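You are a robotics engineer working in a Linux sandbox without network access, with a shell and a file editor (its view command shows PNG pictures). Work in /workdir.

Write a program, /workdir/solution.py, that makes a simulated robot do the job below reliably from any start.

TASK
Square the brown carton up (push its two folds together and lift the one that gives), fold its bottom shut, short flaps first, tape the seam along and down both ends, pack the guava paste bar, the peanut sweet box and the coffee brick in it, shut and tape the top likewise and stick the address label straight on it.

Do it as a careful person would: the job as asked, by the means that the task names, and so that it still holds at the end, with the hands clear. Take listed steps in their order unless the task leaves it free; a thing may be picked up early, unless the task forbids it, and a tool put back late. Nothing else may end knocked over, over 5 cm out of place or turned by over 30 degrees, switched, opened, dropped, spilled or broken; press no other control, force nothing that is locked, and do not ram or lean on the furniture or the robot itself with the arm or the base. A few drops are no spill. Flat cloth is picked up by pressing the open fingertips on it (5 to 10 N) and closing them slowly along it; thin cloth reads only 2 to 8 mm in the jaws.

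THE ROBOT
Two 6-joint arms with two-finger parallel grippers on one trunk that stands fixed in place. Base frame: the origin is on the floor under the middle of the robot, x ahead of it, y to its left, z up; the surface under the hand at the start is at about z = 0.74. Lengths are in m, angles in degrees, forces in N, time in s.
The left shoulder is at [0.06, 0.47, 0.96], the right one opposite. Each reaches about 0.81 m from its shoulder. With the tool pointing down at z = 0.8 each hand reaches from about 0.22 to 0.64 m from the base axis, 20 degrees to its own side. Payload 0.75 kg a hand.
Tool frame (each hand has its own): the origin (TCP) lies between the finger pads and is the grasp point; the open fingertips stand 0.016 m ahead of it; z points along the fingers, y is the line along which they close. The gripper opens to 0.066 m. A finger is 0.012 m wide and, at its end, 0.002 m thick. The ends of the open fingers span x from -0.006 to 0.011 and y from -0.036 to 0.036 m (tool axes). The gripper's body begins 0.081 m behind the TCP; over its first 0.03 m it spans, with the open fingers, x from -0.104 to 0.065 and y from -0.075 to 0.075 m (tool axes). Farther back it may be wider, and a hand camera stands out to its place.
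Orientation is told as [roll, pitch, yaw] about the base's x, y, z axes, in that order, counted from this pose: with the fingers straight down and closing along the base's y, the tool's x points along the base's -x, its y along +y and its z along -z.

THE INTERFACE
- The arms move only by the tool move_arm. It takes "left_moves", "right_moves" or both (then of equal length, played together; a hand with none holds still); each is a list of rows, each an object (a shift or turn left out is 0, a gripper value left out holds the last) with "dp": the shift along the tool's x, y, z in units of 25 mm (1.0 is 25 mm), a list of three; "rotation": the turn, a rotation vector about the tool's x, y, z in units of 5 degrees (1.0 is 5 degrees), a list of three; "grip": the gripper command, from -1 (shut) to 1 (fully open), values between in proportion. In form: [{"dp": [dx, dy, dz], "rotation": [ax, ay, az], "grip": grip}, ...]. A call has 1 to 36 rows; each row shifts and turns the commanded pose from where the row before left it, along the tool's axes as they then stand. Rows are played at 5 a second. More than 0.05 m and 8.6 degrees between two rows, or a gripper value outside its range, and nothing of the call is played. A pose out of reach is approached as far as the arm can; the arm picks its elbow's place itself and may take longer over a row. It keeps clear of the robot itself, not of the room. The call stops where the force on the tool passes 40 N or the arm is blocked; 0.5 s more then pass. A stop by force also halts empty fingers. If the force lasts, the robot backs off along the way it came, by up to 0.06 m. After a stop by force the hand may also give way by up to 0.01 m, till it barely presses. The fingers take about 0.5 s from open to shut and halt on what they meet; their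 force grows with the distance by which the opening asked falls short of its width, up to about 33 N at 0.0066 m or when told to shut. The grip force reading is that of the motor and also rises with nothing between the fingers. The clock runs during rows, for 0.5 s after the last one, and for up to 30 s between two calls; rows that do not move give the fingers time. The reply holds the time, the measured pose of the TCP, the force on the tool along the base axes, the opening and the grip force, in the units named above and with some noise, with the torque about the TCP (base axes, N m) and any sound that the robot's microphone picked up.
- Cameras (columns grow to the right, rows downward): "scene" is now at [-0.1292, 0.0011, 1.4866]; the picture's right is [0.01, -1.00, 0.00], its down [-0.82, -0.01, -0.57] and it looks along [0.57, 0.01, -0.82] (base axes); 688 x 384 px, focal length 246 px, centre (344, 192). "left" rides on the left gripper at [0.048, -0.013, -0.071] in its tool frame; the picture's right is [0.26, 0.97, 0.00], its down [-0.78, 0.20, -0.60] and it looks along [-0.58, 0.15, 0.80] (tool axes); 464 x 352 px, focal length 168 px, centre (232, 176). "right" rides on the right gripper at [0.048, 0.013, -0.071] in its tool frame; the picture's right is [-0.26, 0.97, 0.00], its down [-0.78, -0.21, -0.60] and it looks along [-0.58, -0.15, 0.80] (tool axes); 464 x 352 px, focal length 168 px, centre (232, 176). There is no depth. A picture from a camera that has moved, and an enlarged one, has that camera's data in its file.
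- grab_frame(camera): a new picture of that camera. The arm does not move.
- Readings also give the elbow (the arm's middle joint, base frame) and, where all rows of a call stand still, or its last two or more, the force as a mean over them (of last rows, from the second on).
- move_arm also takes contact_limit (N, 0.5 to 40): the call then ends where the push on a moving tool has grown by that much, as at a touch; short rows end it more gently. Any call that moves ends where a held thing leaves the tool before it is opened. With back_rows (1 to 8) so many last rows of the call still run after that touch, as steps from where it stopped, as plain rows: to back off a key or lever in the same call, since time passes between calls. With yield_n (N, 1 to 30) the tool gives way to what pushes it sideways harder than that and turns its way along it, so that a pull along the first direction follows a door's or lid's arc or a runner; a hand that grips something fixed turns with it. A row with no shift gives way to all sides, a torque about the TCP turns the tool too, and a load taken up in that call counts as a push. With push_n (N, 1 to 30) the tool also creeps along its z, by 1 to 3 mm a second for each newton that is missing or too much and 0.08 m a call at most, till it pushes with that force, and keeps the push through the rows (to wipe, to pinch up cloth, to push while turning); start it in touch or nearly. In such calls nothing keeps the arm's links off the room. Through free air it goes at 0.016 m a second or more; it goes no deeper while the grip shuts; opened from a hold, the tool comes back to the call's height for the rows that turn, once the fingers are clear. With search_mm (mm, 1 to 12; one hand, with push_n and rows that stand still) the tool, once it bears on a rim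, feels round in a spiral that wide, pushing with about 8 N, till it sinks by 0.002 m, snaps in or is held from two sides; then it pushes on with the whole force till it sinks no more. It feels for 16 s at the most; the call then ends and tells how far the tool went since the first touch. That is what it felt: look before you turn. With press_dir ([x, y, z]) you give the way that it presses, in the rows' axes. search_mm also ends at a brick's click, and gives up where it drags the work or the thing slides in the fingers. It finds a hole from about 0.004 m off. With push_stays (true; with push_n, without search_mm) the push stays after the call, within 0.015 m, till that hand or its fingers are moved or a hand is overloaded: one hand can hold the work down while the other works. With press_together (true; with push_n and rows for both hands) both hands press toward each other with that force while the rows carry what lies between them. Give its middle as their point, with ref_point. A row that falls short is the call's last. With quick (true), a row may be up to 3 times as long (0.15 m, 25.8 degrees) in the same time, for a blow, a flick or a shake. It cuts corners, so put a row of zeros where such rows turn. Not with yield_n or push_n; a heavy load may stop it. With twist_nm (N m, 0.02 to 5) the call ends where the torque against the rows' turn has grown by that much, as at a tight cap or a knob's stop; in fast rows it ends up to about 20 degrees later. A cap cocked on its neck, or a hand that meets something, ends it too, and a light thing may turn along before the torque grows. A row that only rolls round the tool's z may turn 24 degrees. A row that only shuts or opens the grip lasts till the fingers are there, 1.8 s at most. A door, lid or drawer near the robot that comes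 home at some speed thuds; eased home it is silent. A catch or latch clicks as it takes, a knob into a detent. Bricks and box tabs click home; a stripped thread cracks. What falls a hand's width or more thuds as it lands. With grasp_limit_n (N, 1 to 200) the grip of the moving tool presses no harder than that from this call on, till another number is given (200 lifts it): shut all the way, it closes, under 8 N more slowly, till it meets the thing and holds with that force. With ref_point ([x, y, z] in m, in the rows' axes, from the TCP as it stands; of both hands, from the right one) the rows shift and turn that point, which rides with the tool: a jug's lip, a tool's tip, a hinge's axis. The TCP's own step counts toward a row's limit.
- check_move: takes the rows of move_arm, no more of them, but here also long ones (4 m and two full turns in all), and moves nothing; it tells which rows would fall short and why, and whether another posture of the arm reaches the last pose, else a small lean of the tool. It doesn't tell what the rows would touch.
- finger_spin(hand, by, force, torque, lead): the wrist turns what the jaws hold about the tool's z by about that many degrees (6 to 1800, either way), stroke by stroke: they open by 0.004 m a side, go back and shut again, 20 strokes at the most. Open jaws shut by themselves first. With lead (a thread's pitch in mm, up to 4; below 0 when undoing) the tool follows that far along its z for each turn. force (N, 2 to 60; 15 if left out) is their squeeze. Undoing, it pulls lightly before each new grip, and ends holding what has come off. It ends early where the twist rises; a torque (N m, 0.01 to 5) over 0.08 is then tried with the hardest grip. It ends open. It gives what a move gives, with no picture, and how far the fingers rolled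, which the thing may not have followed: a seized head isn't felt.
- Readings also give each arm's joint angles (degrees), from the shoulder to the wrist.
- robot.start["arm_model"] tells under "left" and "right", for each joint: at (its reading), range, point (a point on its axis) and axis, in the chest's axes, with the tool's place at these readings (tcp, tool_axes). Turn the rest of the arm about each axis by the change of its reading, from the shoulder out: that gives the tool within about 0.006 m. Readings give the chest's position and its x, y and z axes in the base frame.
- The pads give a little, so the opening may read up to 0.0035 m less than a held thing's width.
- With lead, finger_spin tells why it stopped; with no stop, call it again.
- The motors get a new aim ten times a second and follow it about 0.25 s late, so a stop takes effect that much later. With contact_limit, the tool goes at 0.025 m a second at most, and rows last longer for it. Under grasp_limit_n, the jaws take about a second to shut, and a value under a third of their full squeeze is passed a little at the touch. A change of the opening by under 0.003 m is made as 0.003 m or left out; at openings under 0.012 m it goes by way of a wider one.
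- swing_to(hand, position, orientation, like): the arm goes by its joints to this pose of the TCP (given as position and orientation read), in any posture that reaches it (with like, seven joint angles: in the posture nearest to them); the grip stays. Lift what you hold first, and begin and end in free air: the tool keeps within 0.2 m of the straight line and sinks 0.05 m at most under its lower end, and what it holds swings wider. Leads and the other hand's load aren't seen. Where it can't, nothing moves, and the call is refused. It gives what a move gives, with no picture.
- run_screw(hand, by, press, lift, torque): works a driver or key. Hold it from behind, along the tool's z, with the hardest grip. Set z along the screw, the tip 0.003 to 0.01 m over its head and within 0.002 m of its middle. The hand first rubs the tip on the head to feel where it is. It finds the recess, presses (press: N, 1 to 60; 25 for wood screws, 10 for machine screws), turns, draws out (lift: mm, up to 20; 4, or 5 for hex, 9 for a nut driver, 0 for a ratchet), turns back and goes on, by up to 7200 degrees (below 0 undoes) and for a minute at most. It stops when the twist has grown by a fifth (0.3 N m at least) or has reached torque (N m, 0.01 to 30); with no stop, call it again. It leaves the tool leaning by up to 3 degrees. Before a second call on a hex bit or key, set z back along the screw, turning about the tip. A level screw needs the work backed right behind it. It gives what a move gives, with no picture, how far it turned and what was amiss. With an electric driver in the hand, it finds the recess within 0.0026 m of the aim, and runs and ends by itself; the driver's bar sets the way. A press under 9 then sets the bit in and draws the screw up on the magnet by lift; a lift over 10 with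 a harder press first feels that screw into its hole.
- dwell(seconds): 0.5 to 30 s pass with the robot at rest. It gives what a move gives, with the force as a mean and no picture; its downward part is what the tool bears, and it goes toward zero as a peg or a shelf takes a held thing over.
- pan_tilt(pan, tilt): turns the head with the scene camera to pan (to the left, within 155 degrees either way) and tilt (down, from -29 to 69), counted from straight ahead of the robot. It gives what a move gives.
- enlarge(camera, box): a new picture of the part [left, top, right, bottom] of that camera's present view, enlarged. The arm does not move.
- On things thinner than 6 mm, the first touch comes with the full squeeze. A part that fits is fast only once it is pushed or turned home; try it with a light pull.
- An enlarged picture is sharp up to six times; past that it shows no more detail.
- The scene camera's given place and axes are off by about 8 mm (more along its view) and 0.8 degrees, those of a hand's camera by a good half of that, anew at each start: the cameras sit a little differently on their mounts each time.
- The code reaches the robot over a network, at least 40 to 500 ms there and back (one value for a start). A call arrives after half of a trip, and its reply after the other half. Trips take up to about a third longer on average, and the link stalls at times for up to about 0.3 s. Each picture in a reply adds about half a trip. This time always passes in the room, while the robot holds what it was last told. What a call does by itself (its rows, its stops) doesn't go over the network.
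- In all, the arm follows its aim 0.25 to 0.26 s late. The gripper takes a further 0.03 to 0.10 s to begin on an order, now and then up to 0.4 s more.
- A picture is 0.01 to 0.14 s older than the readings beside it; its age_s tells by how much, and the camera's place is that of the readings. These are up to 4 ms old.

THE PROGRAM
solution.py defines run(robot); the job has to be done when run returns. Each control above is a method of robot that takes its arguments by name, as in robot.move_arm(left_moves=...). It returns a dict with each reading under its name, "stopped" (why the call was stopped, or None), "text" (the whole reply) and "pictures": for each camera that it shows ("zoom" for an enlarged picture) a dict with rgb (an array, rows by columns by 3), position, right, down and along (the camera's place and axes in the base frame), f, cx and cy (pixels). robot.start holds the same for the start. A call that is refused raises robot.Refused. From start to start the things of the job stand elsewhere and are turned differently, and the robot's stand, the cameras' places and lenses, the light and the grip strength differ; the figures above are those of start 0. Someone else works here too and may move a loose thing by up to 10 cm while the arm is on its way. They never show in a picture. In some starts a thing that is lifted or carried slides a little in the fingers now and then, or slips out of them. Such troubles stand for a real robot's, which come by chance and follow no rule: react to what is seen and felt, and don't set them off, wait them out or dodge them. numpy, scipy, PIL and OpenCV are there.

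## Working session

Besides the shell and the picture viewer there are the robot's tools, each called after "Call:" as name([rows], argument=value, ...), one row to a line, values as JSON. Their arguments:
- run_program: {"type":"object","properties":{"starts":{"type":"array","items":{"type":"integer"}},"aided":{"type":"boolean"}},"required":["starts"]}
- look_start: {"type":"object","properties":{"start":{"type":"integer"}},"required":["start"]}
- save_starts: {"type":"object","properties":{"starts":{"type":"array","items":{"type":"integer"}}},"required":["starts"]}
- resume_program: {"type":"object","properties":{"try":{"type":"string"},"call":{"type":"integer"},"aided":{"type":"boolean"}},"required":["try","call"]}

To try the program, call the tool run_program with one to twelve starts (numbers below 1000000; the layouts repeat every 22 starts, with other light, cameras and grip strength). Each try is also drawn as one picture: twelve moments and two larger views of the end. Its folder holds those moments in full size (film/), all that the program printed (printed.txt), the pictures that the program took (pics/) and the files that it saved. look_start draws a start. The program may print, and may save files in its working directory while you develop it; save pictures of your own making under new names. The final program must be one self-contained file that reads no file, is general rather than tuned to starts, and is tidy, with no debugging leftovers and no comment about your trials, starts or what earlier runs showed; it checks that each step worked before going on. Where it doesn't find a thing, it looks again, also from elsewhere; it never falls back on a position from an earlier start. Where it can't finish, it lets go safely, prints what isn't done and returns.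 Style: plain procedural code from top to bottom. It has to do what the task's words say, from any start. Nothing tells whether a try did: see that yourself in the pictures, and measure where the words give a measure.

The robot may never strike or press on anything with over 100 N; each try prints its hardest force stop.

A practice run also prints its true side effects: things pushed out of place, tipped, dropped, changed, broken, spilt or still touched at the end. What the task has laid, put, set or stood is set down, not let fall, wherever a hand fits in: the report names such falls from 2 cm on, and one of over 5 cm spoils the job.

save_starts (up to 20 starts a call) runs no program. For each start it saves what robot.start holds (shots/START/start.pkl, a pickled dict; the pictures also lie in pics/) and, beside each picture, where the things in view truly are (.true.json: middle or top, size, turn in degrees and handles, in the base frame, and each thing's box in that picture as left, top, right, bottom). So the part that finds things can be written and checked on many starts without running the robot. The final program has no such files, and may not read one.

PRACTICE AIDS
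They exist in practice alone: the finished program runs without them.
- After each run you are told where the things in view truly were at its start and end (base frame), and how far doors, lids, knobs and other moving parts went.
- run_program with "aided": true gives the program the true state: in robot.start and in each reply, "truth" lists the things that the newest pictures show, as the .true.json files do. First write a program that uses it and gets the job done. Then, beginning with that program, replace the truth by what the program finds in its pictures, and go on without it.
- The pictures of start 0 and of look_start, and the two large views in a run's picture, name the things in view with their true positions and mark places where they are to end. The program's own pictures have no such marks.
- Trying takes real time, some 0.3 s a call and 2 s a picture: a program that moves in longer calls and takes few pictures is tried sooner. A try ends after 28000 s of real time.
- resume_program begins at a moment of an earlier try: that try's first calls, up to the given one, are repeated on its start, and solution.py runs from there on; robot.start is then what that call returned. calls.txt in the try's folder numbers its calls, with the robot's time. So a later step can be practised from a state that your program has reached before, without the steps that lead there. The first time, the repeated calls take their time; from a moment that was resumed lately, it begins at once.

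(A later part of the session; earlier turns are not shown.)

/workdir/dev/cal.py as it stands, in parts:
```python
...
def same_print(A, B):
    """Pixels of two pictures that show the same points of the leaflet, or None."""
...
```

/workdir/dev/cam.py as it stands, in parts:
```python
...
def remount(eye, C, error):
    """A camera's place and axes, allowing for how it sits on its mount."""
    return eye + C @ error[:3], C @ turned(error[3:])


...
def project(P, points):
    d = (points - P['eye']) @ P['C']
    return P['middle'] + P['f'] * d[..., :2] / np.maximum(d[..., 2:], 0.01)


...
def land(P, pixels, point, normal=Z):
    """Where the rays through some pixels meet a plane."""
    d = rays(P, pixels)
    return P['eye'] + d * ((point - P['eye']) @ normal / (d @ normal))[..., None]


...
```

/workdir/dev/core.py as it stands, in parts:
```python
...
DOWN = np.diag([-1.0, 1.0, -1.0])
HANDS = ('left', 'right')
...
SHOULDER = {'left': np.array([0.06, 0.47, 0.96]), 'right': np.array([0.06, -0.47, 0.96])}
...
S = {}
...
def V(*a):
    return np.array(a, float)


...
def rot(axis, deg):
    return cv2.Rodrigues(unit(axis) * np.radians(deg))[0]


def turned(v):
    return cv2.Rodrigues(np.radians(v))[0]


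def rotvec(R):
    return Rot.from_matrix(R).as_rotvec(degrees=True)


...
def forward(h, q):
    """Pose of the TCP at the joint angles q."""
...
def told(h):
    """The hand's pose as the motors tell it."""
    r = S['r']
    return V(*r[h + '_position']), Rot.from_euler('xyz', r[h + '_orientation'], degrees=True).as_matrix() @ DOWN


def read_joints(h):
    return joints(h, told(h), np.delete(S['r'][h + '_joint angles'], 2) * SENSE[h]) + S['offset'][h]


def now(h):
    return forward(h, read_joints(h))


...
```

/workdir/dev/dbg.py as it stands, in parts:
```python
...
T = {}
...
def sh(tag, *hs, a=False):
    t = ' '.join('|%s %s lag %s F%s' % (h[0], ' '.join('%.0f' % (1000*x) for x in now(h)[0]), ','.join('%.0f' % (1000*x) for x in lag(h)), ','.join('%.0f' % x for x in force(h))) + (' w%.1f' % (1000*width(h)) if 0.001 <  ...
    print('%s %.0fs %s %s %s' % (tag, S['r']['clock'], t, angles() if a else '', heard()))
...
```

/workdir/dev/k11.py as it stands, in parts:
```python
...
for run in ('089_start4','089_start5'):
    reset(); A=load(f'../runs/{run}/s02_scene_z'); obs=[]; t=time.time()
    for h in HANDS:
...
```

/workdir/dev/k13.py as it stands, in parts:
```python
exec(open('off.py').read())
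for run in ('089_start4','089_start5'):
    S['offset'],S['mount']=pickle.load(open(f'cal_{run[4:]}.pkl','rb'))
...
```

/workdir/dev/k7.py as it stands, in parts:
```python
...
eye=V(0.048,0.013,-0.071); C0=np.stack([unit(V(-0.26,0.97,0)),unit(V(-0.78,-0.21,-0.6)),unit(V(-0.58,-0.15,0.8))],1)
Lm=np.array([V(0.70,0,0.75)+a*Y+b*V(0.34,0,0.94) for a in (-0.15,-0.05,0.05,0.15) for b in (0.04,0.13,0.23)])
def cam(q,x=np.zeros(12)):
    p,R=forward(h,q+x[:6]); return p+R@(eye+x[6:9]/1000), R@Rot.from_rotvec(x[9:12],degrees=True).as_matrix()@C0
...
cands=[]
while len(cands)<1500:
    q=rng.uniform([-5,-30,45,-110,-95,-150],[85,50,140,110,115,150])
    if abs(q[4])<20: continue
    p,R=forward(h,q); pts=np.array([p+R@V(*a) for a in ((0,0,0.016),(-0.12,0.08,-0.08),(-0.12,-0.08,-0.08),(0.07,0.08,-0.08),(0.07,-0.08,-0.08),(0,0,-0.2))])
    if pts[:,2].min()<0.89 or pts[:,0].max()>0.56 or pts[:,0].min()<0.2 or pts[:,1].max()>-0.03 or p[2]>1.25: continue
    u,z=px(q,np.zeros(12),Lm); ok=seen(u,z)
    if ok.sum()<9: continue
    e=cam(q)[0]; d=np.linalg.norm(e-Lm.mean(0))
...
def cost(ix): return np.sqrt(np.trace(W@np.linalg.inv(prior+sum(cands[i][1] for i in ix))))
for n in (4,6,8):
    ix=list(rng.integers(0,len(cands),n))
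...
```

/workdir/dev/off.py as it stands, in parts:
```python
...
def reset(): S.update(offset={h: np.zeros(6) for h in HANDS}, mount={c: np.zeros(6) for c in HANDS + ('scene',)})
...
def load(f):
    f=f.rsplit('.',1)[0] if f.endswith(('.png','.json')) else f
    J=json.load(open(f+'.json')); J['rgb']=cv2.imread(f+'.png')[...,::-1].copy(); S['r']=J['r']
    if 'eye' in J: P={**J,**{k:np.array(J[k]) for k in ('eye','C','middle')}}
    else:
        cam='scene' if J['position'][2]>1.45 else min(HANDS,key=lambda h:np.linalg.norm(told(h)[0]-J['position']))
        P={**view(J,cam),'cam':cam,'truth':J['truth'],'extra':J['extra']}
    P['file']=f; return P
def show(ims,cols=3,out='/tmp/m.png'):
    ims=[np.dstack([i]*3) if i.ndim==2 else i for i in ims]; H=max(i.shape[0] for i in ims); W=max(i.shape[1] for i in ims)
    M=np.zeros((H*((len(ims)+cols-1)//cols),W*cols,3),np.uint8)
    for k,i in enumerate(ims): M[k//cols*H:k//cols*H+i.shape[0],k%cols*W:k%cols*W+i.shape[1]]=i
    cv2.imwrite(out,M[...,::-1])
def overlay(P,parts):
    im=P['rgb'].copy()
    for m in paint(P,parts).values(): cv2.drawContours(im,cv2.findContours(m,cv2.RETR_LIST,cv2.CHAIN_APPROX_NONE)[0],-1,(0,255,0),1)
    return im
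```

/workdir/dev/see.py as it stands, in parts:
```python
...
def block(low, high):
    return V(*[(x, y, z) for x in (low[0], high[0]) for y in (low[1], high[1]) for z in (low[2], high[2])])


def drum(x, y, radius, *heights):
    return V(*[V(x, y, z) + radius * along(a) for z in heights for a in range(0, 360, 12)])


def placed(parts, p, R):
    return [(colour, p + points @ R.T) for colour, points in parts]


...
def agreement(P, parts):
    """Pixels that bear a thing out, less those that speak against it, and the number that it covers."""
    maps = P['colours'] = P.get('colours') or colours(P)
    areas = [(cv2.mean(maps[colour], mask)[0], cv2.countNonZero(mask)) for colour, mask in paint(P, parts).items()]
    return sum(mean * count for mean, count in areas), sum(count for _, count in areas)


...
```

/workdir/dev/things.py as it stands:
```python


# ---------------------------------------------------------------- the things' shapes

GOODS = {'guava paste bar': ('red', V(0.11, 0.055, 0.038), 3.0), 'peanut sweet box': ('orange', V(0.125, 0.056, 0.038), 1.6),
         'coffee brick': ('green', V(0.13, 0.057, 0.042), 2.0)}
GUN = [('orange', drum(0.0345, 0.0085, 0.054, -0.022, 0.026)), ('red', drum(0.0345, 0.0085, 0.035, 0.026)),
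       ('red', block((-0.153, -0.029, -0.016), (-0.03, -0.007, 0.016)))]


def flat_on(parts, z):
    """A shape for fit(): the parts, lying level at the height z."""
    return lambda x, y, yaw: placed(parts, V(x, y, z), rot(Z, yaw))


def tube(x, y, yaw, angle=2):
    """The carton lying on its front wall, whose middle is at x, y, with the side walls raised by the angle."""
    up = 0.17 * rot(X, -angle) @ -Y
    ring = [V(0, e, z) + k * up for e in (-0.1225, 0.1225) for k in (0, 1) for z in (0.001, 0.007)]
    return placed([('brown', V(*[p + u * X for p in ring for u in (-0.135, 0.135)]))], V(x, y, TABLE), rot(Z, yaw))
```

```bash
cd /workdir/dev && cat > k14.py <<'EOF'
exec(open('off.py').read())
for run in ('089_start4','089_start5'):
    reset(); A=load(f'../runs/{run}/s02_scene_z'); fn=f'/tmp/obs_{run}.pkl'
    if not os.path.exists(fn):
        obs=[]
        for h in HANDS:
            for k,f in enumerate(sorted(glob.glob(f'../runs/{run}/s*_{h}_z.png'))):
                B=load(f); r=same_print(A,B)
                if r: obs.append((h,read_joints(h),B,*r))
        pickle.dump(obs,open(fn,'wb'))
    obs=pickle.load(open(fn,'rb'))
    base=np.r_[[0.008, 0.008, 0.015, 0.8, 0.8, 0.8], [0.2, 30, 30], [2, 0.5, 0.5, 4, 3, 3, 0.004, 0.004, 0.004, 0.5, 0.5, 0.5] * 2]
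    for mode in ('','f','k','fk','fkc','fs','fn'):
        spread=np.r_[base,[0.02*('f' in mode)]*3,[0.05*('k' in mode)]*3,[3*('c' in mode)]*6,([0.005*('s' in mode)]*3+[0.5*('s' in mode)]*2)*2,[0.1*('n' in mode)]*6*len(obs)]
        on=spread>0
        def full(x): y=np.zeros(len(spread)); y[on]=x*spread[on]; return y
        def misses(x,split=False):
            y=full(x); scene,sheet,*arms=np.split(y[:33],(6,9,21)); f=y[33:36]; k=y[36:39]; c=y[39:45].reshape(3,2); sh=y[45:55].reshape(2,5); n=y[55:].reshape(-1,6)
            eye,C=remount(A['eye'],A['C'],scene); out=[]
            for i,(h,q,P,a,b) in enumerate(obs):
                j=HANDS.index(h); u=(a-A['middle'])/A['f']; a2=A['middle']+A['f']*(u*(1+f[2]+k[2]*(u**2).sum(1,keepdims=True))+c[2]/250)
                pts=land({**A,'eye':eye,'C':C},a2,LEAFLET+sheet[0]*X,turned(V(0,*sheet[1:]))@FACING)
                offset,mount=np.split(arms[j],2); (p,R),(tp,tR)=forward(h,q),forward(h,q+offset+n[i])
                W=turned(V(*sh[j,3:],0)); tp=SHOULDER[h]+sh[j,:3]+W@(tp-SHOULDER[h]); tR=W@tR
                e,K=remount(tp+tR@R.T@(P['eye']-p),tR@R.T@P['C'],mount)
                u=(b-P['middle'])/P['f']; b2=P['middle']+P['f']*(u*(1+f[j]+k[j]*(u**2).sum(1,keepdims=True))+c[j]/168)
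                out.append((project({**P,'eye':e,'C':K},pts)-b2).ravel())
            return out if split else np.concatenate(out)
        x=least_squares(lambda x:np.r_[misses(x)/0.25,x],np.zeros(on.sum()),method='lm').x; y=full(x)
        print(run,mode,'rms %.3f'%misses(x).std(),'scene',y[:6]*([1000]*3+[1]*3),'L',y[9:15],'R',y[21:27]); print('      f%',y[33:36]*100,'k%',y[36:39]*100,'c',y[39:45],y[45:55]*(([1000]*3+[1]*2)*2) if 's' in mode else '', y[55:].reshape(-1,6).std(0) if 'n' in mode else '')
EOF
python3 k14.py
```

```text
089_start4  rms 0.239 scene [-5.14 -0.63 18.86  0.44 -0.6  -0.04] L [ 0.91 -0.3   0.14 -1.89  1.35 -0.24] R [-1.47 -0.31 -0.09  4.6   1.46  2.75]
      f% [0. 0. 0.] k% [0. 0. 0.] c [0. 0. 0. 0. 0. 0.]  
089_start4 f rms 0.228 scene [ -3.45  -6.15 -29.31   0.14  -0.66  -0.05] L [ 0.91 -0.3   0.14 -1.89  1.35 -0.43] R [-1.47 -0.31 -0.09  4.6   1.46  2.6 ]
      f% [-0.24 -0.23 -4.27] k% [0. 0. 0.] c [0. 0. 0. 0. 0. 0.]  
089_start4 k rms 0.226 scene [-4.89 -6.96 19.8   0.1  -0.61 -0.05] L [ 0.91 -0.29  0.14 -1.89  1.35 -0.46] R [-1.47 -0.29 -0.09  4.6   1.46  2.56]
      f% [0. 0. 0.] k% [0.1  0.13 2.89] c [0. 0. 0. 0. 0. 0.]  
089_start4 fk rms 0.225 scene [-3.99 -7.71  4.67  0.06 -0.65 -0.05] L [ 0.91 -0.29  0.14 -1.89  1.35 -0.51] R [-1.47 -0.3  -0.09  4.6   1.46  2.55]
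      f% [-0.18 -0.11 -1.36] k% [0.03 0.09 2.31] c [0. 0. 0. 0. 0. 0.]  
089_start4 fkc rms 0.224 scene [-5.08 -8.43  5.42  0.11 -0.66 -0.05] L [ 0.91 -0.29  0.13 -1.89  1.35 -0.61] R [-1.47 -0.3  -0.09  4.6   1.46  2.56]
      f% [-0.25 -0.1  -1.31] k% [0.01 0.09 2.14] c [0.18 0.05 0.07 0.   0.31 0.38]  
089_start4 fs rms 0.208 scene [-4.58  2.51 16.4   0.54 -0.54 -0.02] L [ 0.67 -0.3   0.15 -1.89  1.35 -0.74] R [-1.35 -0.23 -0.09  4.59  1.46  1.99]
      f% [-0.1  -0.08  0.01] k% [0. 0. 0.] c [0. 0. 0. 0. 0. 0.] [ 0.04  1.65  1.07 -0.14  0.14 -0.76 -3.44  0.89  0.16  0.06] 
089_start4 fn rms 0.155 scene [-4.61  3.31 16.4   0.64 -0.62 -0.07] L [ 0.76 -0.64  0.39 -1.96  1.37 -1.67] R [-1.3  -0.59  0.12  4.63  1.49  2.44]
      f% [-0.02 -0.02 -0.45] k% [0. 0. 0.] c [0. 0. 0. 0. 0. 0.]  [0.05 0.04 0.05 0.04 0.05 0.04]
089_start5  rms 0.320 scene [ 6.19 -4.35 -2.17  0.27 -0.6  -0.74] L [ 1.44 -0.28  0.25 -2.61  0.35  1.25] R [-1.17  0.12 -0.34  4.13 -0.65 -3.28]
      f% [0. 0. 0.] k% [0. 0. 0.] c [0. 0. 0. 0. 0. 0.]  
089_start5 f rms 0.311 scene [  5.12  -6.57 -28.98   0.16  -0.53  -0.75] L [ 1.45 -0.3   0.25 -2.61  0.35  1.76] R [-1.17  0.1  -0.33  4.12 -0.64 -3.2 ]
      f% [-0.31 -0.34 -2.34] k% [0. 0. 0.] c [0. 0. 0. 0. 0. 0.]  
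089_start5 k rms 0.311 scene [ 5.71 -9.67 -1.2  -0.01 -0.58 -0.74] L [ 1.44 -0.28  0.25 -2.61  0.35  1.35] R [-1.17  0.12 -0.33  4.13 -0.64 -3.26]
      f% [0. 0. 0.] k% [0.04 0.18 2.4 ] c [0. 0. 0. 0. 0. 0.]  
089_start5 fk rms 0.307 scene [  6.86  -9.82 -10.67  -0.01  -0.62  -0.75] L [ 1.44 -0.3   0.25 -2.61  0.35  1.75] R [-1.18  0.1  -0.33  4.12 -0.64 -3.23]
      f% [-0.32 -0.06 -0.81] k% [-0.04  0.16  2.07] c [0. 0. 0. 0. 0. 0.]  
089_start5 fkc rms 0.306 scene [  8.43 -11.44  -1.96   0.18  -0.51  -0.75] L [ 1.44 -0.29  0.25 -2.61  0.35  1.79] R [-1.17  0.1  -0.33  4.13 -0.64 -3.25]
      f% [-0.28 -0.05 -0.06] k% [-0.04  0.14  1.33] c [ 0.05  0.15  0.07  0.01 -0.9   1.16]  
089_start5 fs rms 0.272 scene [ 1.03  0.5   4.18  0.45 -0.3  -0.54] L [ 1.11 -0.08  0.26 -2.59  0.35  1.24] R [-1.1  -0.   -0.31  4.12 -0.64 -2.74]
      f% [-0.02 -0.08  0.74] k% [0. 0. 0.] c [0. 0. 0. 0. 0. 0.] [ 1.36  3.01  0.55 -0.23 -0.03 -1.59 -2.61 -0.07  0.21  0.2 ] 
089_start5 fn rms 0.245 scene [ 2.53 -2.49 -6.35  0.36 -0.45 -0.76] L [ 1.31 -0.54  0.47 -2.7   0.37  1.29] R [-0.93 -0.19 -0.13  4.16 -0.6  -2.23]
      f% [-0.01 -0.07 -0.73] k% [0. 0. 0.] c [0. 0. 0. 0. 0. 0.]  [0.06 0.04 0.04 0.05 0.06 0.05]
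```

```bash
cd /workdir/dev && cat > k15.py <<'EOF'
exec(open('off.py').read())
ims=[]
for run,d in (('089_start4',V(-0.002,0.0003,0)),('089_start5',V(0.004,0.001,0))):
    S['offset'],S['mount']=pickle.load(open(f'cal_{run[4:]}.pkl','rb'))
    fs=sorted(glob.glob(f'../runs/{run}/s*_right.png')); T=load(fs[-1])['truth']; t=T['red tape gun']; print(t)
    c,G=V(*t['centre'])+d,rot(Z,t['yaw']); Ps=[load(f) for f in fs]
    Ps=[P for P in Ps if agreement(P,placed(GUN,c,G))[0]>1000]; print(len(Ps))
    def shape(x,y,r,z0,z1,rh,x0,x1,y0,y1,h0,h1):
        return placed([('orange',drum(x,y,r,z0,z1)),('red',drum(x,y,rh,z1)),('red',block((x0,y0,h0),(x1,y1,h1)))],c,G)
    g=V(.0345,.0085,.054,-.022,.026,.035,-.153,-.03,-.029,-.007,-.016,.016)
    for k in range(2): g,q=fit(Ps,shape,g,np.full(12,0.003))
    print(g*1000,q); ims+=[overlay(P,shape(*g)) for P in Ps[:4]]
show(ims,4)
EOF
python3 k15.py
```

```text
{'name': 'red tape gun', 'centre': [0.449, -0.276, 0.769], 'size': [0.307, 0.125, 0.058], 'yaw': 2.0, 'tilt': 0, 'foot_top_z': [0.74, 0.798], 'handles': [[0.356, -0.297, 0.769]], 'at': 109.5}
9
[  34.76   12.39   52.28   14.27   27.03   36.53 -153.32  -23.83  -24.59   -7.82  -24.39   13.1 ] 0.841100909876899
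{'name': 'red tape gun', 'centre': [0.495, -0.309, 0.769], 'size': [0.307, 0.125, 0.058], 'yaw': -5.0, 'tilt': 0, 'foot_top_z': [0.74, 0.798], 'handles': [[0.4, -0.318, 0.769]], 'at': 102.0}
7
[  36.73   12.39   49.23  -23.16   24.92   35.69 -156.75  -22.8   -23.58   -4.5   -14.3    13.62] 0.8338785335143809
```

View /tmp/m.png

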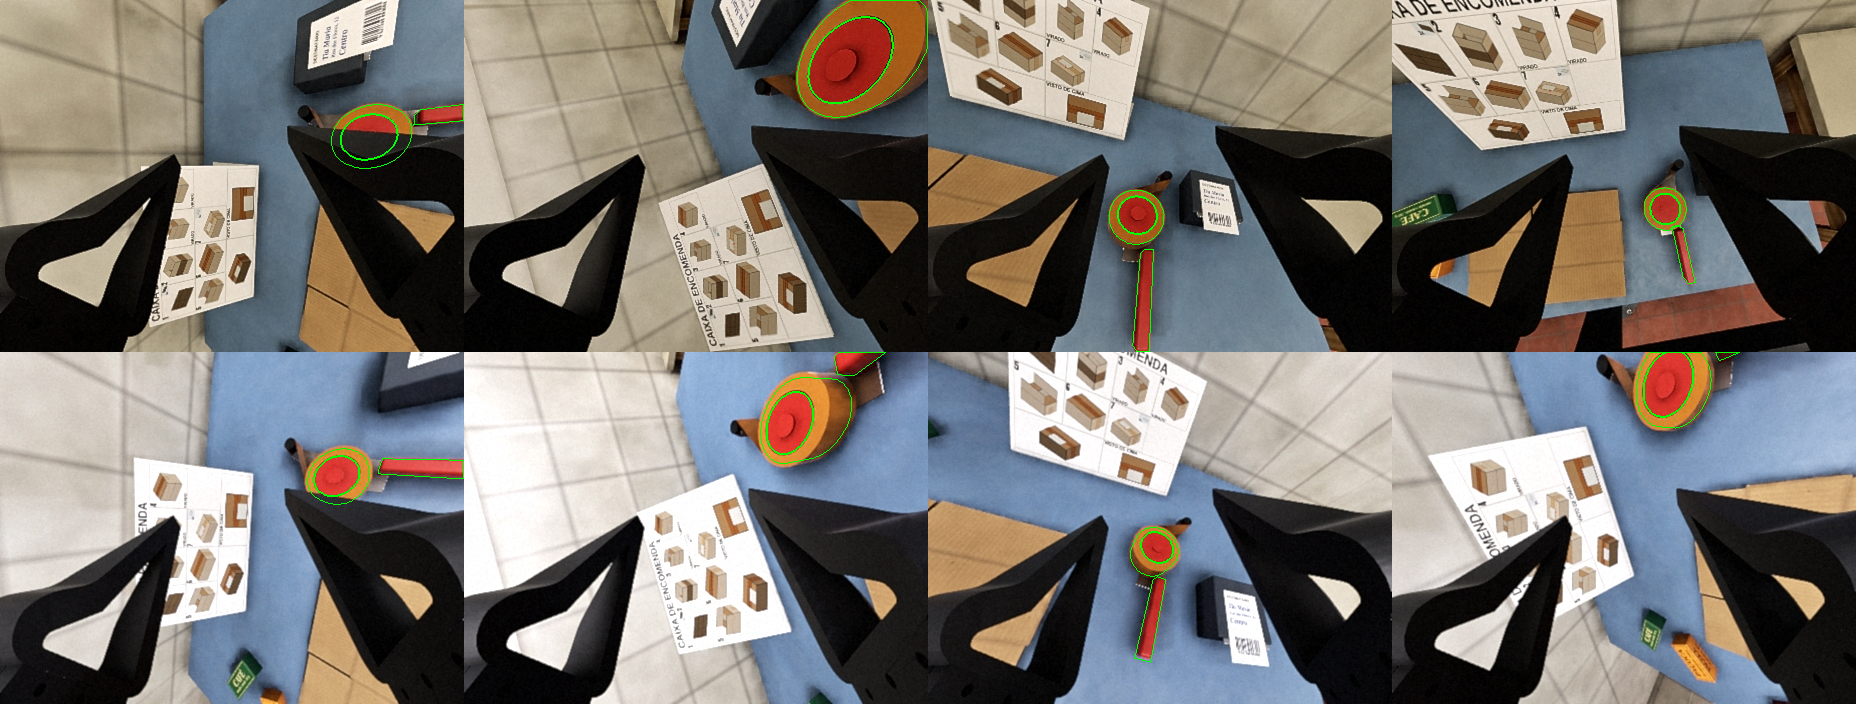

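```bash
cd /workdir/dev && python3 - <<'EOF'
s=open('things.py').read()
a=s.index('GUN ='); b=s.index('\n\n\ndef flat_on')
s=s[:a]+'''GUN = [('brown', drum(0.0355, 0.0124, 0.0505, -0.023, 0.025)), ('orange', drum(0.0355, 0.0124, 0.0505, 0.025)),
       ('red', drum(0.0355, 0.0124, 0.036, 0.026)), ('red', block((-0.153, -0.0255, -0.014), (-0.025, -0.0065, 0.014)))]'''+s[b:]
open('things.py','w').write(s)
EOF
cat > k16.py <<'EOF'
exec(open('off.py').read())
ROLLER, HANDLE = V(0.1415, -0.0505, 0), V(-0.047, -0.016, -0.006)
def gun_hold(slant): return rot(Y, -slant) @ DOWN @ rot(Z, 180)
ims=[]
S['offset'],S['mount']=pickle.load(open('cal_start4.pkl','rb'))
L=json.load(open('../runs/088_start4/log.json')); fs=sorted(glob.glob('../runs/088_start4/s*.png'))
for i,k in enumerate((0,3,5,8,11,13)):
    A,B=load(fs[2*i]),load(fs[2*i+1]); p,R=now('right'); c,G=np.array(L[k]['c']),np.array(L[k]['G'])
    def pose(*x):
        K=R@turned(V(*x[3:]))@gun_hold(47).T; return p+R@V(*x[:3])-K@HANDLE,K
    out=[]
    for parts in (GUN,GUN[1:],GUN[2:]):
      for Ps in ([B],[A,B]):
        t=time.time(); x,q=fit(Ps,lambda *x:placed(parts,*pose(*x)),np.zeros(6),V(.005,.002,.005,2,4,2),trust=100); e,K=pose(*x)
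        out.append('%s %.2f'%((G.T@(e+K@ROLLER-c-G@ROLLER)*1000).round(),q))
    e0,K0=pose(*np.zeros(6)); print(*out,'nominal',(G.T@(e0+K0@ROLLER-c-G@ROLLER)*1000).round(),'%.1fs'%(time.time()-t)); print('     ',x*([1000]*3+[1]*3),'true',R.T@(c+G@HANDLE-p)*1000,rotvec(R.T@G@gun_hold(47)))
    if i<3: ims+=[overlay(P,placed(GUN,e,K)) for P in (A,B)]
show(ims[::2]+ims[1::2],3)
EOF
python3 k16.py
```

```text
[-3. -9. -2.] 0.80 [-2. -7. -4.] 0.73 [ -4. -11.   3.] 0.78 [-3. -9. -2.] 0.65 [-1. -7. -2.] 0.71 [-1. -7. -3.] 0.65 nominal [-5. -7. -0.] 0.1s
      [ 5.67 -0.22  0.01 -0.18 -2.05  0.16] true [ 7.99 -6.85 -0.71] [-0.34 -1.92 -0.24]
[-3. -7. -6.] 0.81 [ -5. -10.  -1.] 0.65 [ -4. -11.   4.] 0.78 [-4. -9. -2.] 0.65 [-1. -7. -5.] 0.72 [-2. -8. -2.] 0.61 nominal [-5. -7. -2.] 0.1s
      [ 5.02 -0.47 -0.96 -0.23 -1.26  0.17] true [ 8.09 -7.16 -1.43] [-0.08 -1.41 -0.15]
[-6. -6. -5.] 0.76 [-4. -5.  0.] 0.65 [-7. -9.  0.] 0.78 [-5. -6.  1.] 0.64 [-4. -6. -5.] 0.72 [-2. -5. -1.] 0.58 nominal [-7. -5. -2.] 0.2s
      [ 6.63 -0.7   0.93 -0.35 -1.23 -0.1 ] true [ 9.58 -4.79  0.1 ] [-0.11 -1.61 -0.23]
[-4. -7. -6.] 0.79 [-3. -7. -5.] 0.73 [ -5. -11.   1.] 0.77 [-3. -7. -5.] 0.68 [-1. -6. -4.] 0.71 [-2. -6. -5.] 0.67 nominal [-5. -6. -1.] 0.1s
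      [ 4.53 -0.2  -0.73 -0.18 -2.29  0.29] true [ 7.66 -6.05 -0.64] [-1.37 -1.93 -1.27]
[-3. -6. -6.] 0.80 [-5. -9. -1.] 0.59 [-4. -9.  1.] 0.78 [-4. -9. -0.] 0.62 [-1. -6. -5.] 0.72 [-3. -7. -3.] 0.58 nominal [-5. -6. -2.] 0.1s
      [ 4.98 -0.27 -1.63 -0.29 -1.89  0.31] true [ 8.15 -6.49 -1.25] [ 0.08 -1.47  0.3 ]
[-6. -6. -5.] 0.76 [-4. -4.  0.] 0.69 [-6. -9.  3.] 0.81 [-6. -7.  0.] 0.67 [-3. -5. -3.] 0.74 [-3. -5. -1.] 0.62 nominal [-7. -5. -1.] 0.1s
      [ 6.46 -0.57 -0.14 -0.18 -1.53 -0.01] true [ 9.61 -5.24  0.61] [ 0.24 -1.72  0.47]
```

View /tmp/m.png

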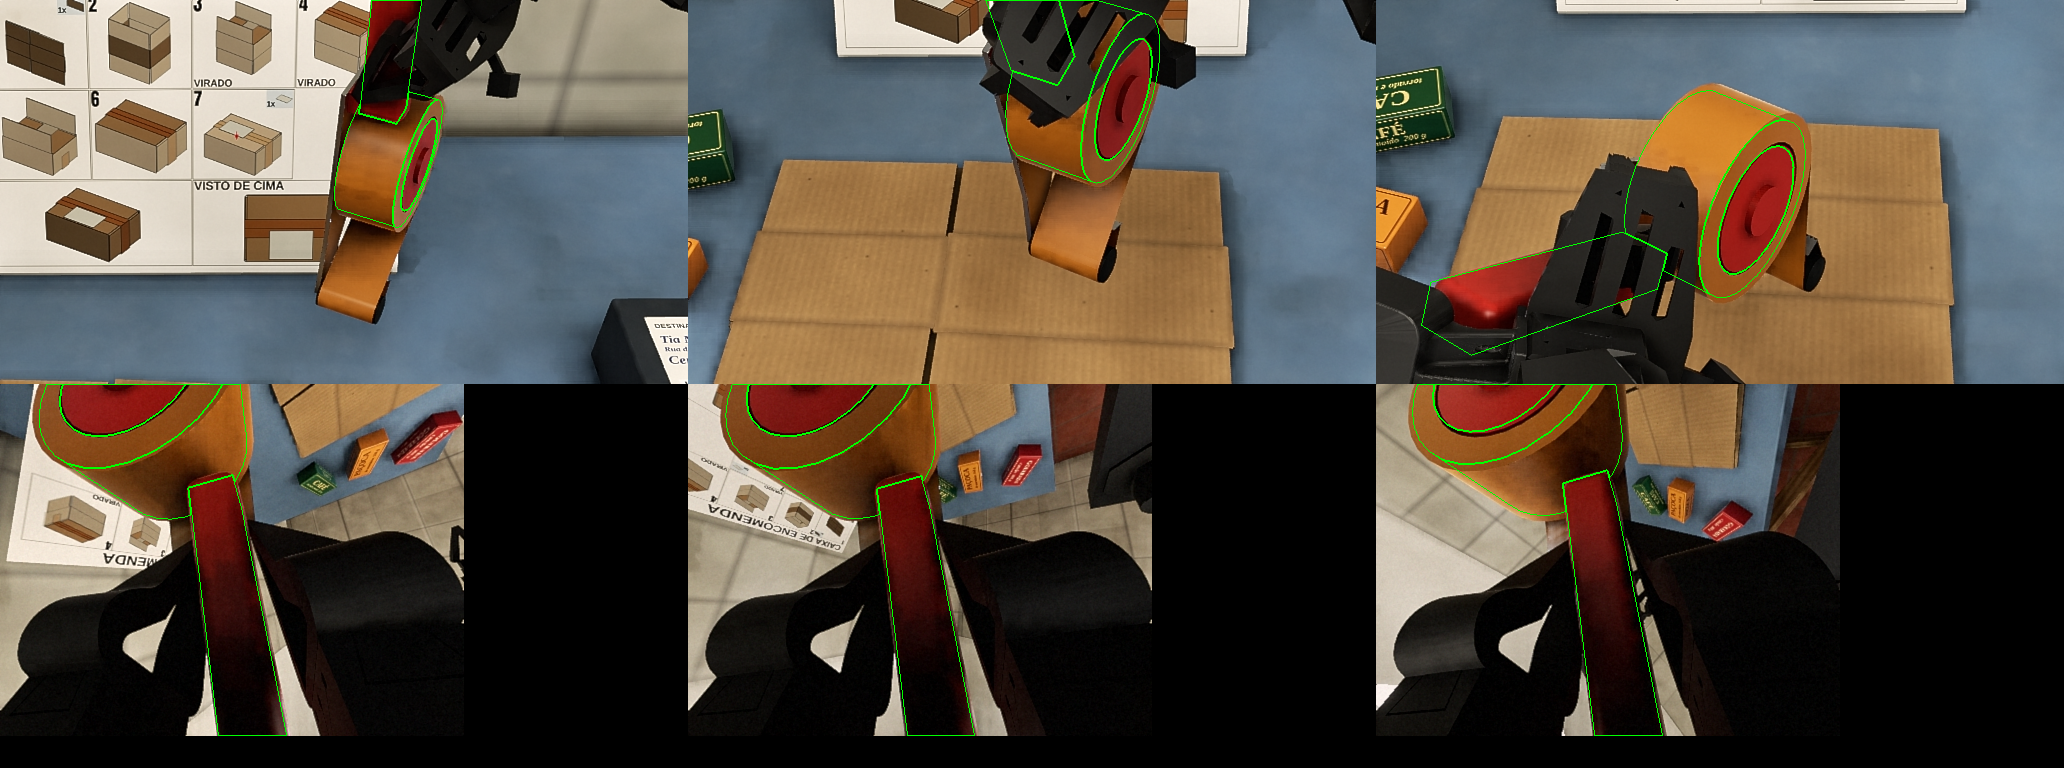

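```bash
cd /workdir/dev && cat > k17.py <<'EOF'
exec(open('off.py').read())
for run in ('089_start4','089_start5'):
    reset(); A=load(f'../runs/{run}/s02_scene_z'); obs=pickle.load(open(f'/tmp/obs_{run}.pkl','rb'))
    base=np.r_[[0.008, 0.008, 0.015, 0.8, 0.8, 0.8], [0.2, 30, 30], [2, 0.5, 0.5, 4, 3, 3, 0.004, 0.004, 0.004, 0.5, 0.5, 0.5] * 2]
    def grav(h,q):
        t=np.zeros(6); R,p,ax,pts=np.eye(3),SHOULDER[h],[],[]
        for axis,angle,link in zip((Z,Y,Y,Z,Y,Z),q,(0*Z,V(0.06,0,0.3),0.3*Z,0*Z,0.2*Z,0*Z)):
            ax.append(R@axis); pts.append(p); R=R@rot(axis,angle); p=p+R@link
        masses=[(1,0.79,pts[1]+0.65*(pts[2]-pts[1])),(2,0.32,pts[2]+0.35*(pts[3]-pts[2])),(3,0.41,pts[2]+0.85*(pts[3]-pts[2])),(4,0.11,pts[4]+0.23*(p-pts[4])),(5,0.6,pts[4]+0.6*(p-pts[4])-0.015*R[:,0])]
        for j in range(6): t[j]=sum(np.cross(c-pts[j],-9.8*m*Z)@ax[j] for k,m,c in masses if k>=j)
        return t
    TQ=[grav(h,q) for h,q,*_ in obs]
    for mode in ('','g','t','b','tb','c'):
        spread=np.r_[base,[0.01*('g' in mode)]*12,[0.5*('t' in mode)]*6,[0.3*('b' in mode)]*12,[0.3*('c' in mode)]*24]
        on=spread>0
        def full(x): y=np.zeros(len(spread)); y[on]=x*spread[on]; return y
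        def misses(x):
            y=full(x); scene,sheet,*arms=np.split(y[:33],(6,9,21)); g=y[33:45].reshape(2,6); t=y[45:51]; bl=y[51:63].reshape(2,6); c=y[63:].reshape(2,2,6)
            eye,C=remount(A['eye'],A['C'],scene); out=[]
            for i,(h,q,P,a,b) in enumerate(obs):
                j=HANDS.index(h)
                pts=land({**A,'eye':eye,'C':C},a,LEAFLET+sheet[0]*X,turned(V(0,*sheet[1:]))@FACING)
                sgn=np.where(np.abs(TQ[i])>0.05,np.sign(TQ[i]),-np.array(P['extra']['slip']))
                offset,mount=np.split(arms[j],2); (p,R),(tp,tR)=forward(h,q),forward(h,q+offset+g[j]*q+t*TQ[i]+bl[j]*sgn+c[j,0]*np.sin(np.radians(q))+c[j,1]*np.cos(np.radians(q)))
                e,K=remount(tp+tR@R.T@(P['eye']-p),tR@R.T@P['C'],mount)
                out.append((project({**P,'eye':e,'C':K},pts)-b).ravel())
            return np.concatenate(out)
        x=least_squares(lambda x:np.r_[misses(x)/0.25,x],np.zeros(on.sum()),method='lm').x; y=full(x)
        print(run,mode,'rms %.3f'%misses(x).std(),'scene',y[:6]*([1000]*3+[1]*3),'L',y[9:15],'R',y[21:27]); print('      ',y[33:][on[33:]]*(100 if mode=='g' else 1))
EOF
python3 k17.py
```

```text
089_start4  rms 0.239 scene [-5.14 -0.63 18.86  0.44 -0.6  -0.04] L [ 0.91 -0.3   0.14 -1.89  1.35 -0.24] R [-1.47 -0.31 -0.09  4.6   1.46  2.75]
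       []
089_start4 g rms 0.218 scene [-6.75  1.89 16.14  0.57 -0.52 -0.02] L [ 0.94 -0.79  0.5  -1.89  1.35 -0.28] R [-1.48 -0.63 -0.05  4.6   1.46  2.66]
       [ 0.26  0.29  0.03 -0.    0.03 -0.01  0.25  0.4   0.17  0.01  0.17 -0.03]
089_start4 t rms 0.227 scene [-5.21  1.53 18.63  0.56 -0.59 -0.04] L [ 0.86 -0.47  0.15 -1.89  1.36 -0.56] R [-1.43 -0.49 -0.07  4.6   1.47  2.53]
       [ 0.    0.01  0.02 -0.04 -0.05 -0.1 ]
089_start4 b rms 0.232 scene [-5.46 -0.33 18.92  0.46 -0.59 -0.04] L [ 0.93 -0.21  0.1  -1.89  1.35 -0.55] R [-1.47 -0.19 -0.11  4.59  1.46  2.83]
       [ 0.   -0.08  0.03 -0.01 -0.01 -0.01  0.01 -0.07 -0.04 -0.01 -0.01  0.01]
089_start4 tb rms 0.222 scene [-5.63  1.37 18.77  0.55 -0.58 -0.04] L [ 0.88 -0.32  0.1  -1.89  1.36 -0.89] R [-1.43 -0.3  -0.1   4.6   1.47  2.72]
       [ 0.    0.01  0.02 -0.06 -0.05 -0.03  0.   -0.11  0.03  0.01  0.   -0.01  0.01 -0.11 -0.04  0.01 -0.    0.01]
089_start4 c rms 0.199 scene [-5.82  0.79 18.79  0.49 -0.58 -0.04] L [ 0.6  -0.28  0.41 -1.88  1.4  -1.02] R [-1.16  0.19  0.31  4.57  1.44  2.9 ]
       [-0.08 -0.04 -0.07 -0.02  0.02  0.01  0.26 -0.25  0.03 -0.04 -0.1   0.01 -0.07  0.13 -0.3  -0.04  0.05 -0.01 -0.23 -0.75 -0.05  0.07  0.01 -0.02]
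089_start5  rms 0.320 scene [ 6.19 -4.35 -2.17  0.27 -0.6  -0.74] L [ 1.44 -0.28  0.25 -2.61  0.35  1.25] R [-1.17  0.12 -0.34  4.13 -0.65 -3.28]
       []
089_start5 g rms 0.299 scene [ 6.23 -4.44 -3.19  0.3  -0.74 -0.82] L [ 1.66 -0.5   0.29 -2.6   0.35  0.98] R [-0.95  0.33 -0.67  4.13 -0.65 -3.33]
       [ 0.25  0.16  0.12  0.02  0.19  0.   -0.15 -0.23  0.02  0.02  0.06  0.01]
089_start5 t rms 0.313 scene [ 5.94 -2.88 -2.88  0.38 -0.6  -0.75] L [ 1.45 -0.35  0.28 -2.61  0.35  0.99] R [-1.16  0.07 -0.33  4.13 -0.65 -3.03]
       [ 0.   -0.    0.   -0.09 -0.04 -0.07]
089_start5 b rms 0.310 scene [ 5.99 -4.02 -2.66  0.3  -0.6  -0.73] L [ 1.45 -0.24  0.22 -2.61  0.35  0.6 ] R [-1.16  0.05 -0.24  4.13 -0.65 -3.23]
       [-0.01 -0.09  0.08 -0.04 -0.03 -0.   -0.    0.02 -0.08  0.    0.01 -0.01]
089_start5 tb rms 0.302 scene [ 5.33 -2.33 -1.45  0.41 -0.57 -0.74] L [ 1.44 -0.28  0.22 -2.62  0.33  0.83] R [-1.13  0.02 -0.24  4.12 -0.66 -2.75]
       [ 0.    0.01 -0.   -0.18  0.04  0.03 -0.01 -0.1   0.08  0.03 -0.05 -0.02 -0.    0.01 -0.09  0.06 -0.02 -0.03]
089_start5 c rms 0.293 scene [ 5.73 -3.35 -1.85  0.34 -0.69 -0.78] L [ 1.46 -0.11  0.5  -2.62  0.34  0.59] R [-0.94  0.9  -0.68  4.17 -0.62 -2.39]
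       [ 0.05  0.01 -0.11 -0.    0.09 -0.01  0.13 -0.37 -0.03  0.03  0.01 -0.   -0.1  -0.25  0.05  0.03  0.04 -0.02 -0.02 -0.53 -0.   -0.06 -0.06  0.01]
```

```bash
cd /workdir/dev
sed -e 's/\[-5,-30,45,-110,-95,-150\],\[85,50,140,110,115,150\]/[-10,-30,50,-100,25,-135],[85,50,135,100,110,135]/; s/pts\[:,0\].max()>0.56/pts[:,0].max()>0.53/; s/pts\[:,1\].max()>-0.03/pts[:,1].max()>-0.075/; s/if ok.sum()<9/if ok.sum()<10/; s/d>0.52/d>0.56/; s/for n in (4,6,8)/for n in (7,)/; s/V(0.70,0,0.75)+a\*Y+b\*V(0.34,0,0.94)/V(0.70,0,0.75)+a*Y+b*V(0.5,0,0.87)/' k7.py > k7b.py; cat >> k7b.py <<'EOF'
import itertools
PARK=V(-10,-15,100,0,80,0); Q=[5*np.round(cands[i][0]/5) for i in ix]
best=min(itertools.permutations(range(len(Q))),key=lambda o:sum(np.abs((a-b)*[3,3,2,1,1,.7]).max() for a,b in zip([PARK]+[Q[i] for i in o],[Q[i] for i in o]+[PARK])))
Q=[PARK]+[Q[i] for i in best]+[PARK]
for a,b in zip(Q,Q[1:]):
    P=[]
    for t in np.linspace(0,1,20):
        p,R=forward('right',a+(b-a)*t); P+=[p+R@V(*x) for x in ((0,0,0.016),(-0.12,0.03,-0.08),(-0.12,-0.03,-0.08),(0.0,0.08,-0.08),(0.0,-0.08,-0.08),(0.07,0,-0.08),(0,0,-0.2))]
    P=np.array(P); print(tuple(b.astype(int).tolist()),P.min(0).round(2),P.max(0).round(2))
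EOF
python3 k7b.py
```

```text
7 2.6716381170867494 [0.17 0.28 0.26 0.08 0.08 0.47 0.72 0.73 1.5  0.08 0.07 0.44]
   [  43.   21.   53.  -27.   85. -134.] [ 0.5  -0.19  1.14] [ 0.56 -0.11 -0.82] [ 0.5  -0.19  1.23]
   [ -3.  -3. 133. 100.  48. -20.] [ 0.46 -0.34  1.  ] [ 0.63  0.7  -0.33] [ 0.39 -0.36  1.05]
   [ 57. -13. 127. -83.  31. -81.] [ 0.37 -0.18  1.06] [ 0.84  0.36 -0.4 ] [ 0.33 -0.21  1.14]
   [  -3.    4.  132.   91.   69. -132.] [ 0.41 -0.3   1.  ] [ 0.32  0.92 -0.23] [ 0.37 -0.37  0.97]
   [ 33.  16.  51.  22.  77. 135.] [ 0.46 -0.12  1.21] [ 0.28  0.61 -0.74] [ 0.46 -0.13  1.29]
   [ 54. -11. 123. -71.  51. -98.] [ 0.4  -0.25  1.06] [ 0.88 -0.04 -0.47] [ 0.36 -0.25  1.14]
   [ 53.  21. 111. -91.  52. 116.] [ 0.48 -0.18  0.94] [ 0.91 -0.11 -0.4 ] [ 0.39 -0.17  0.92]
(-5, -5, 135, 100, 50, -20) [ 0.3  -0.6   0.96] [ 0.51 -0.33  1.29]
(-5, 5, 130, 90, 70, -130) [ 0.32 -0.5   0.94] [ 0.51 -0.3   1.13]
(45, 20, 55, -25, 85, -135) [ 0.31 -0.5   0.94] [ 0.51 -0.08  1.3 ]
(55, -10, 125, -70, 50, -100) [ 0.22 -0.32  0.97] [ 0.5  -0.08  1.3 ]
(55, -15, 125, -85, 30, -80) [ 0.21 -0.32  0.97] [ 0.41 -0.14  1.19]
(55, 20, 110, -90, 50, 115) [ 0.21 -0.29  0.92] [ 0.48 -0.05  1.19]
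(35, 15, 50, 20, 75, 135) [ 0.28 -0.29  0.92] [ 0.52 -0.08  1.36]
(-10, -15, 100, 0, 80, 0) [ 0.3  -0.6   1.08] [ 0.54 -0.1   1.36]
```

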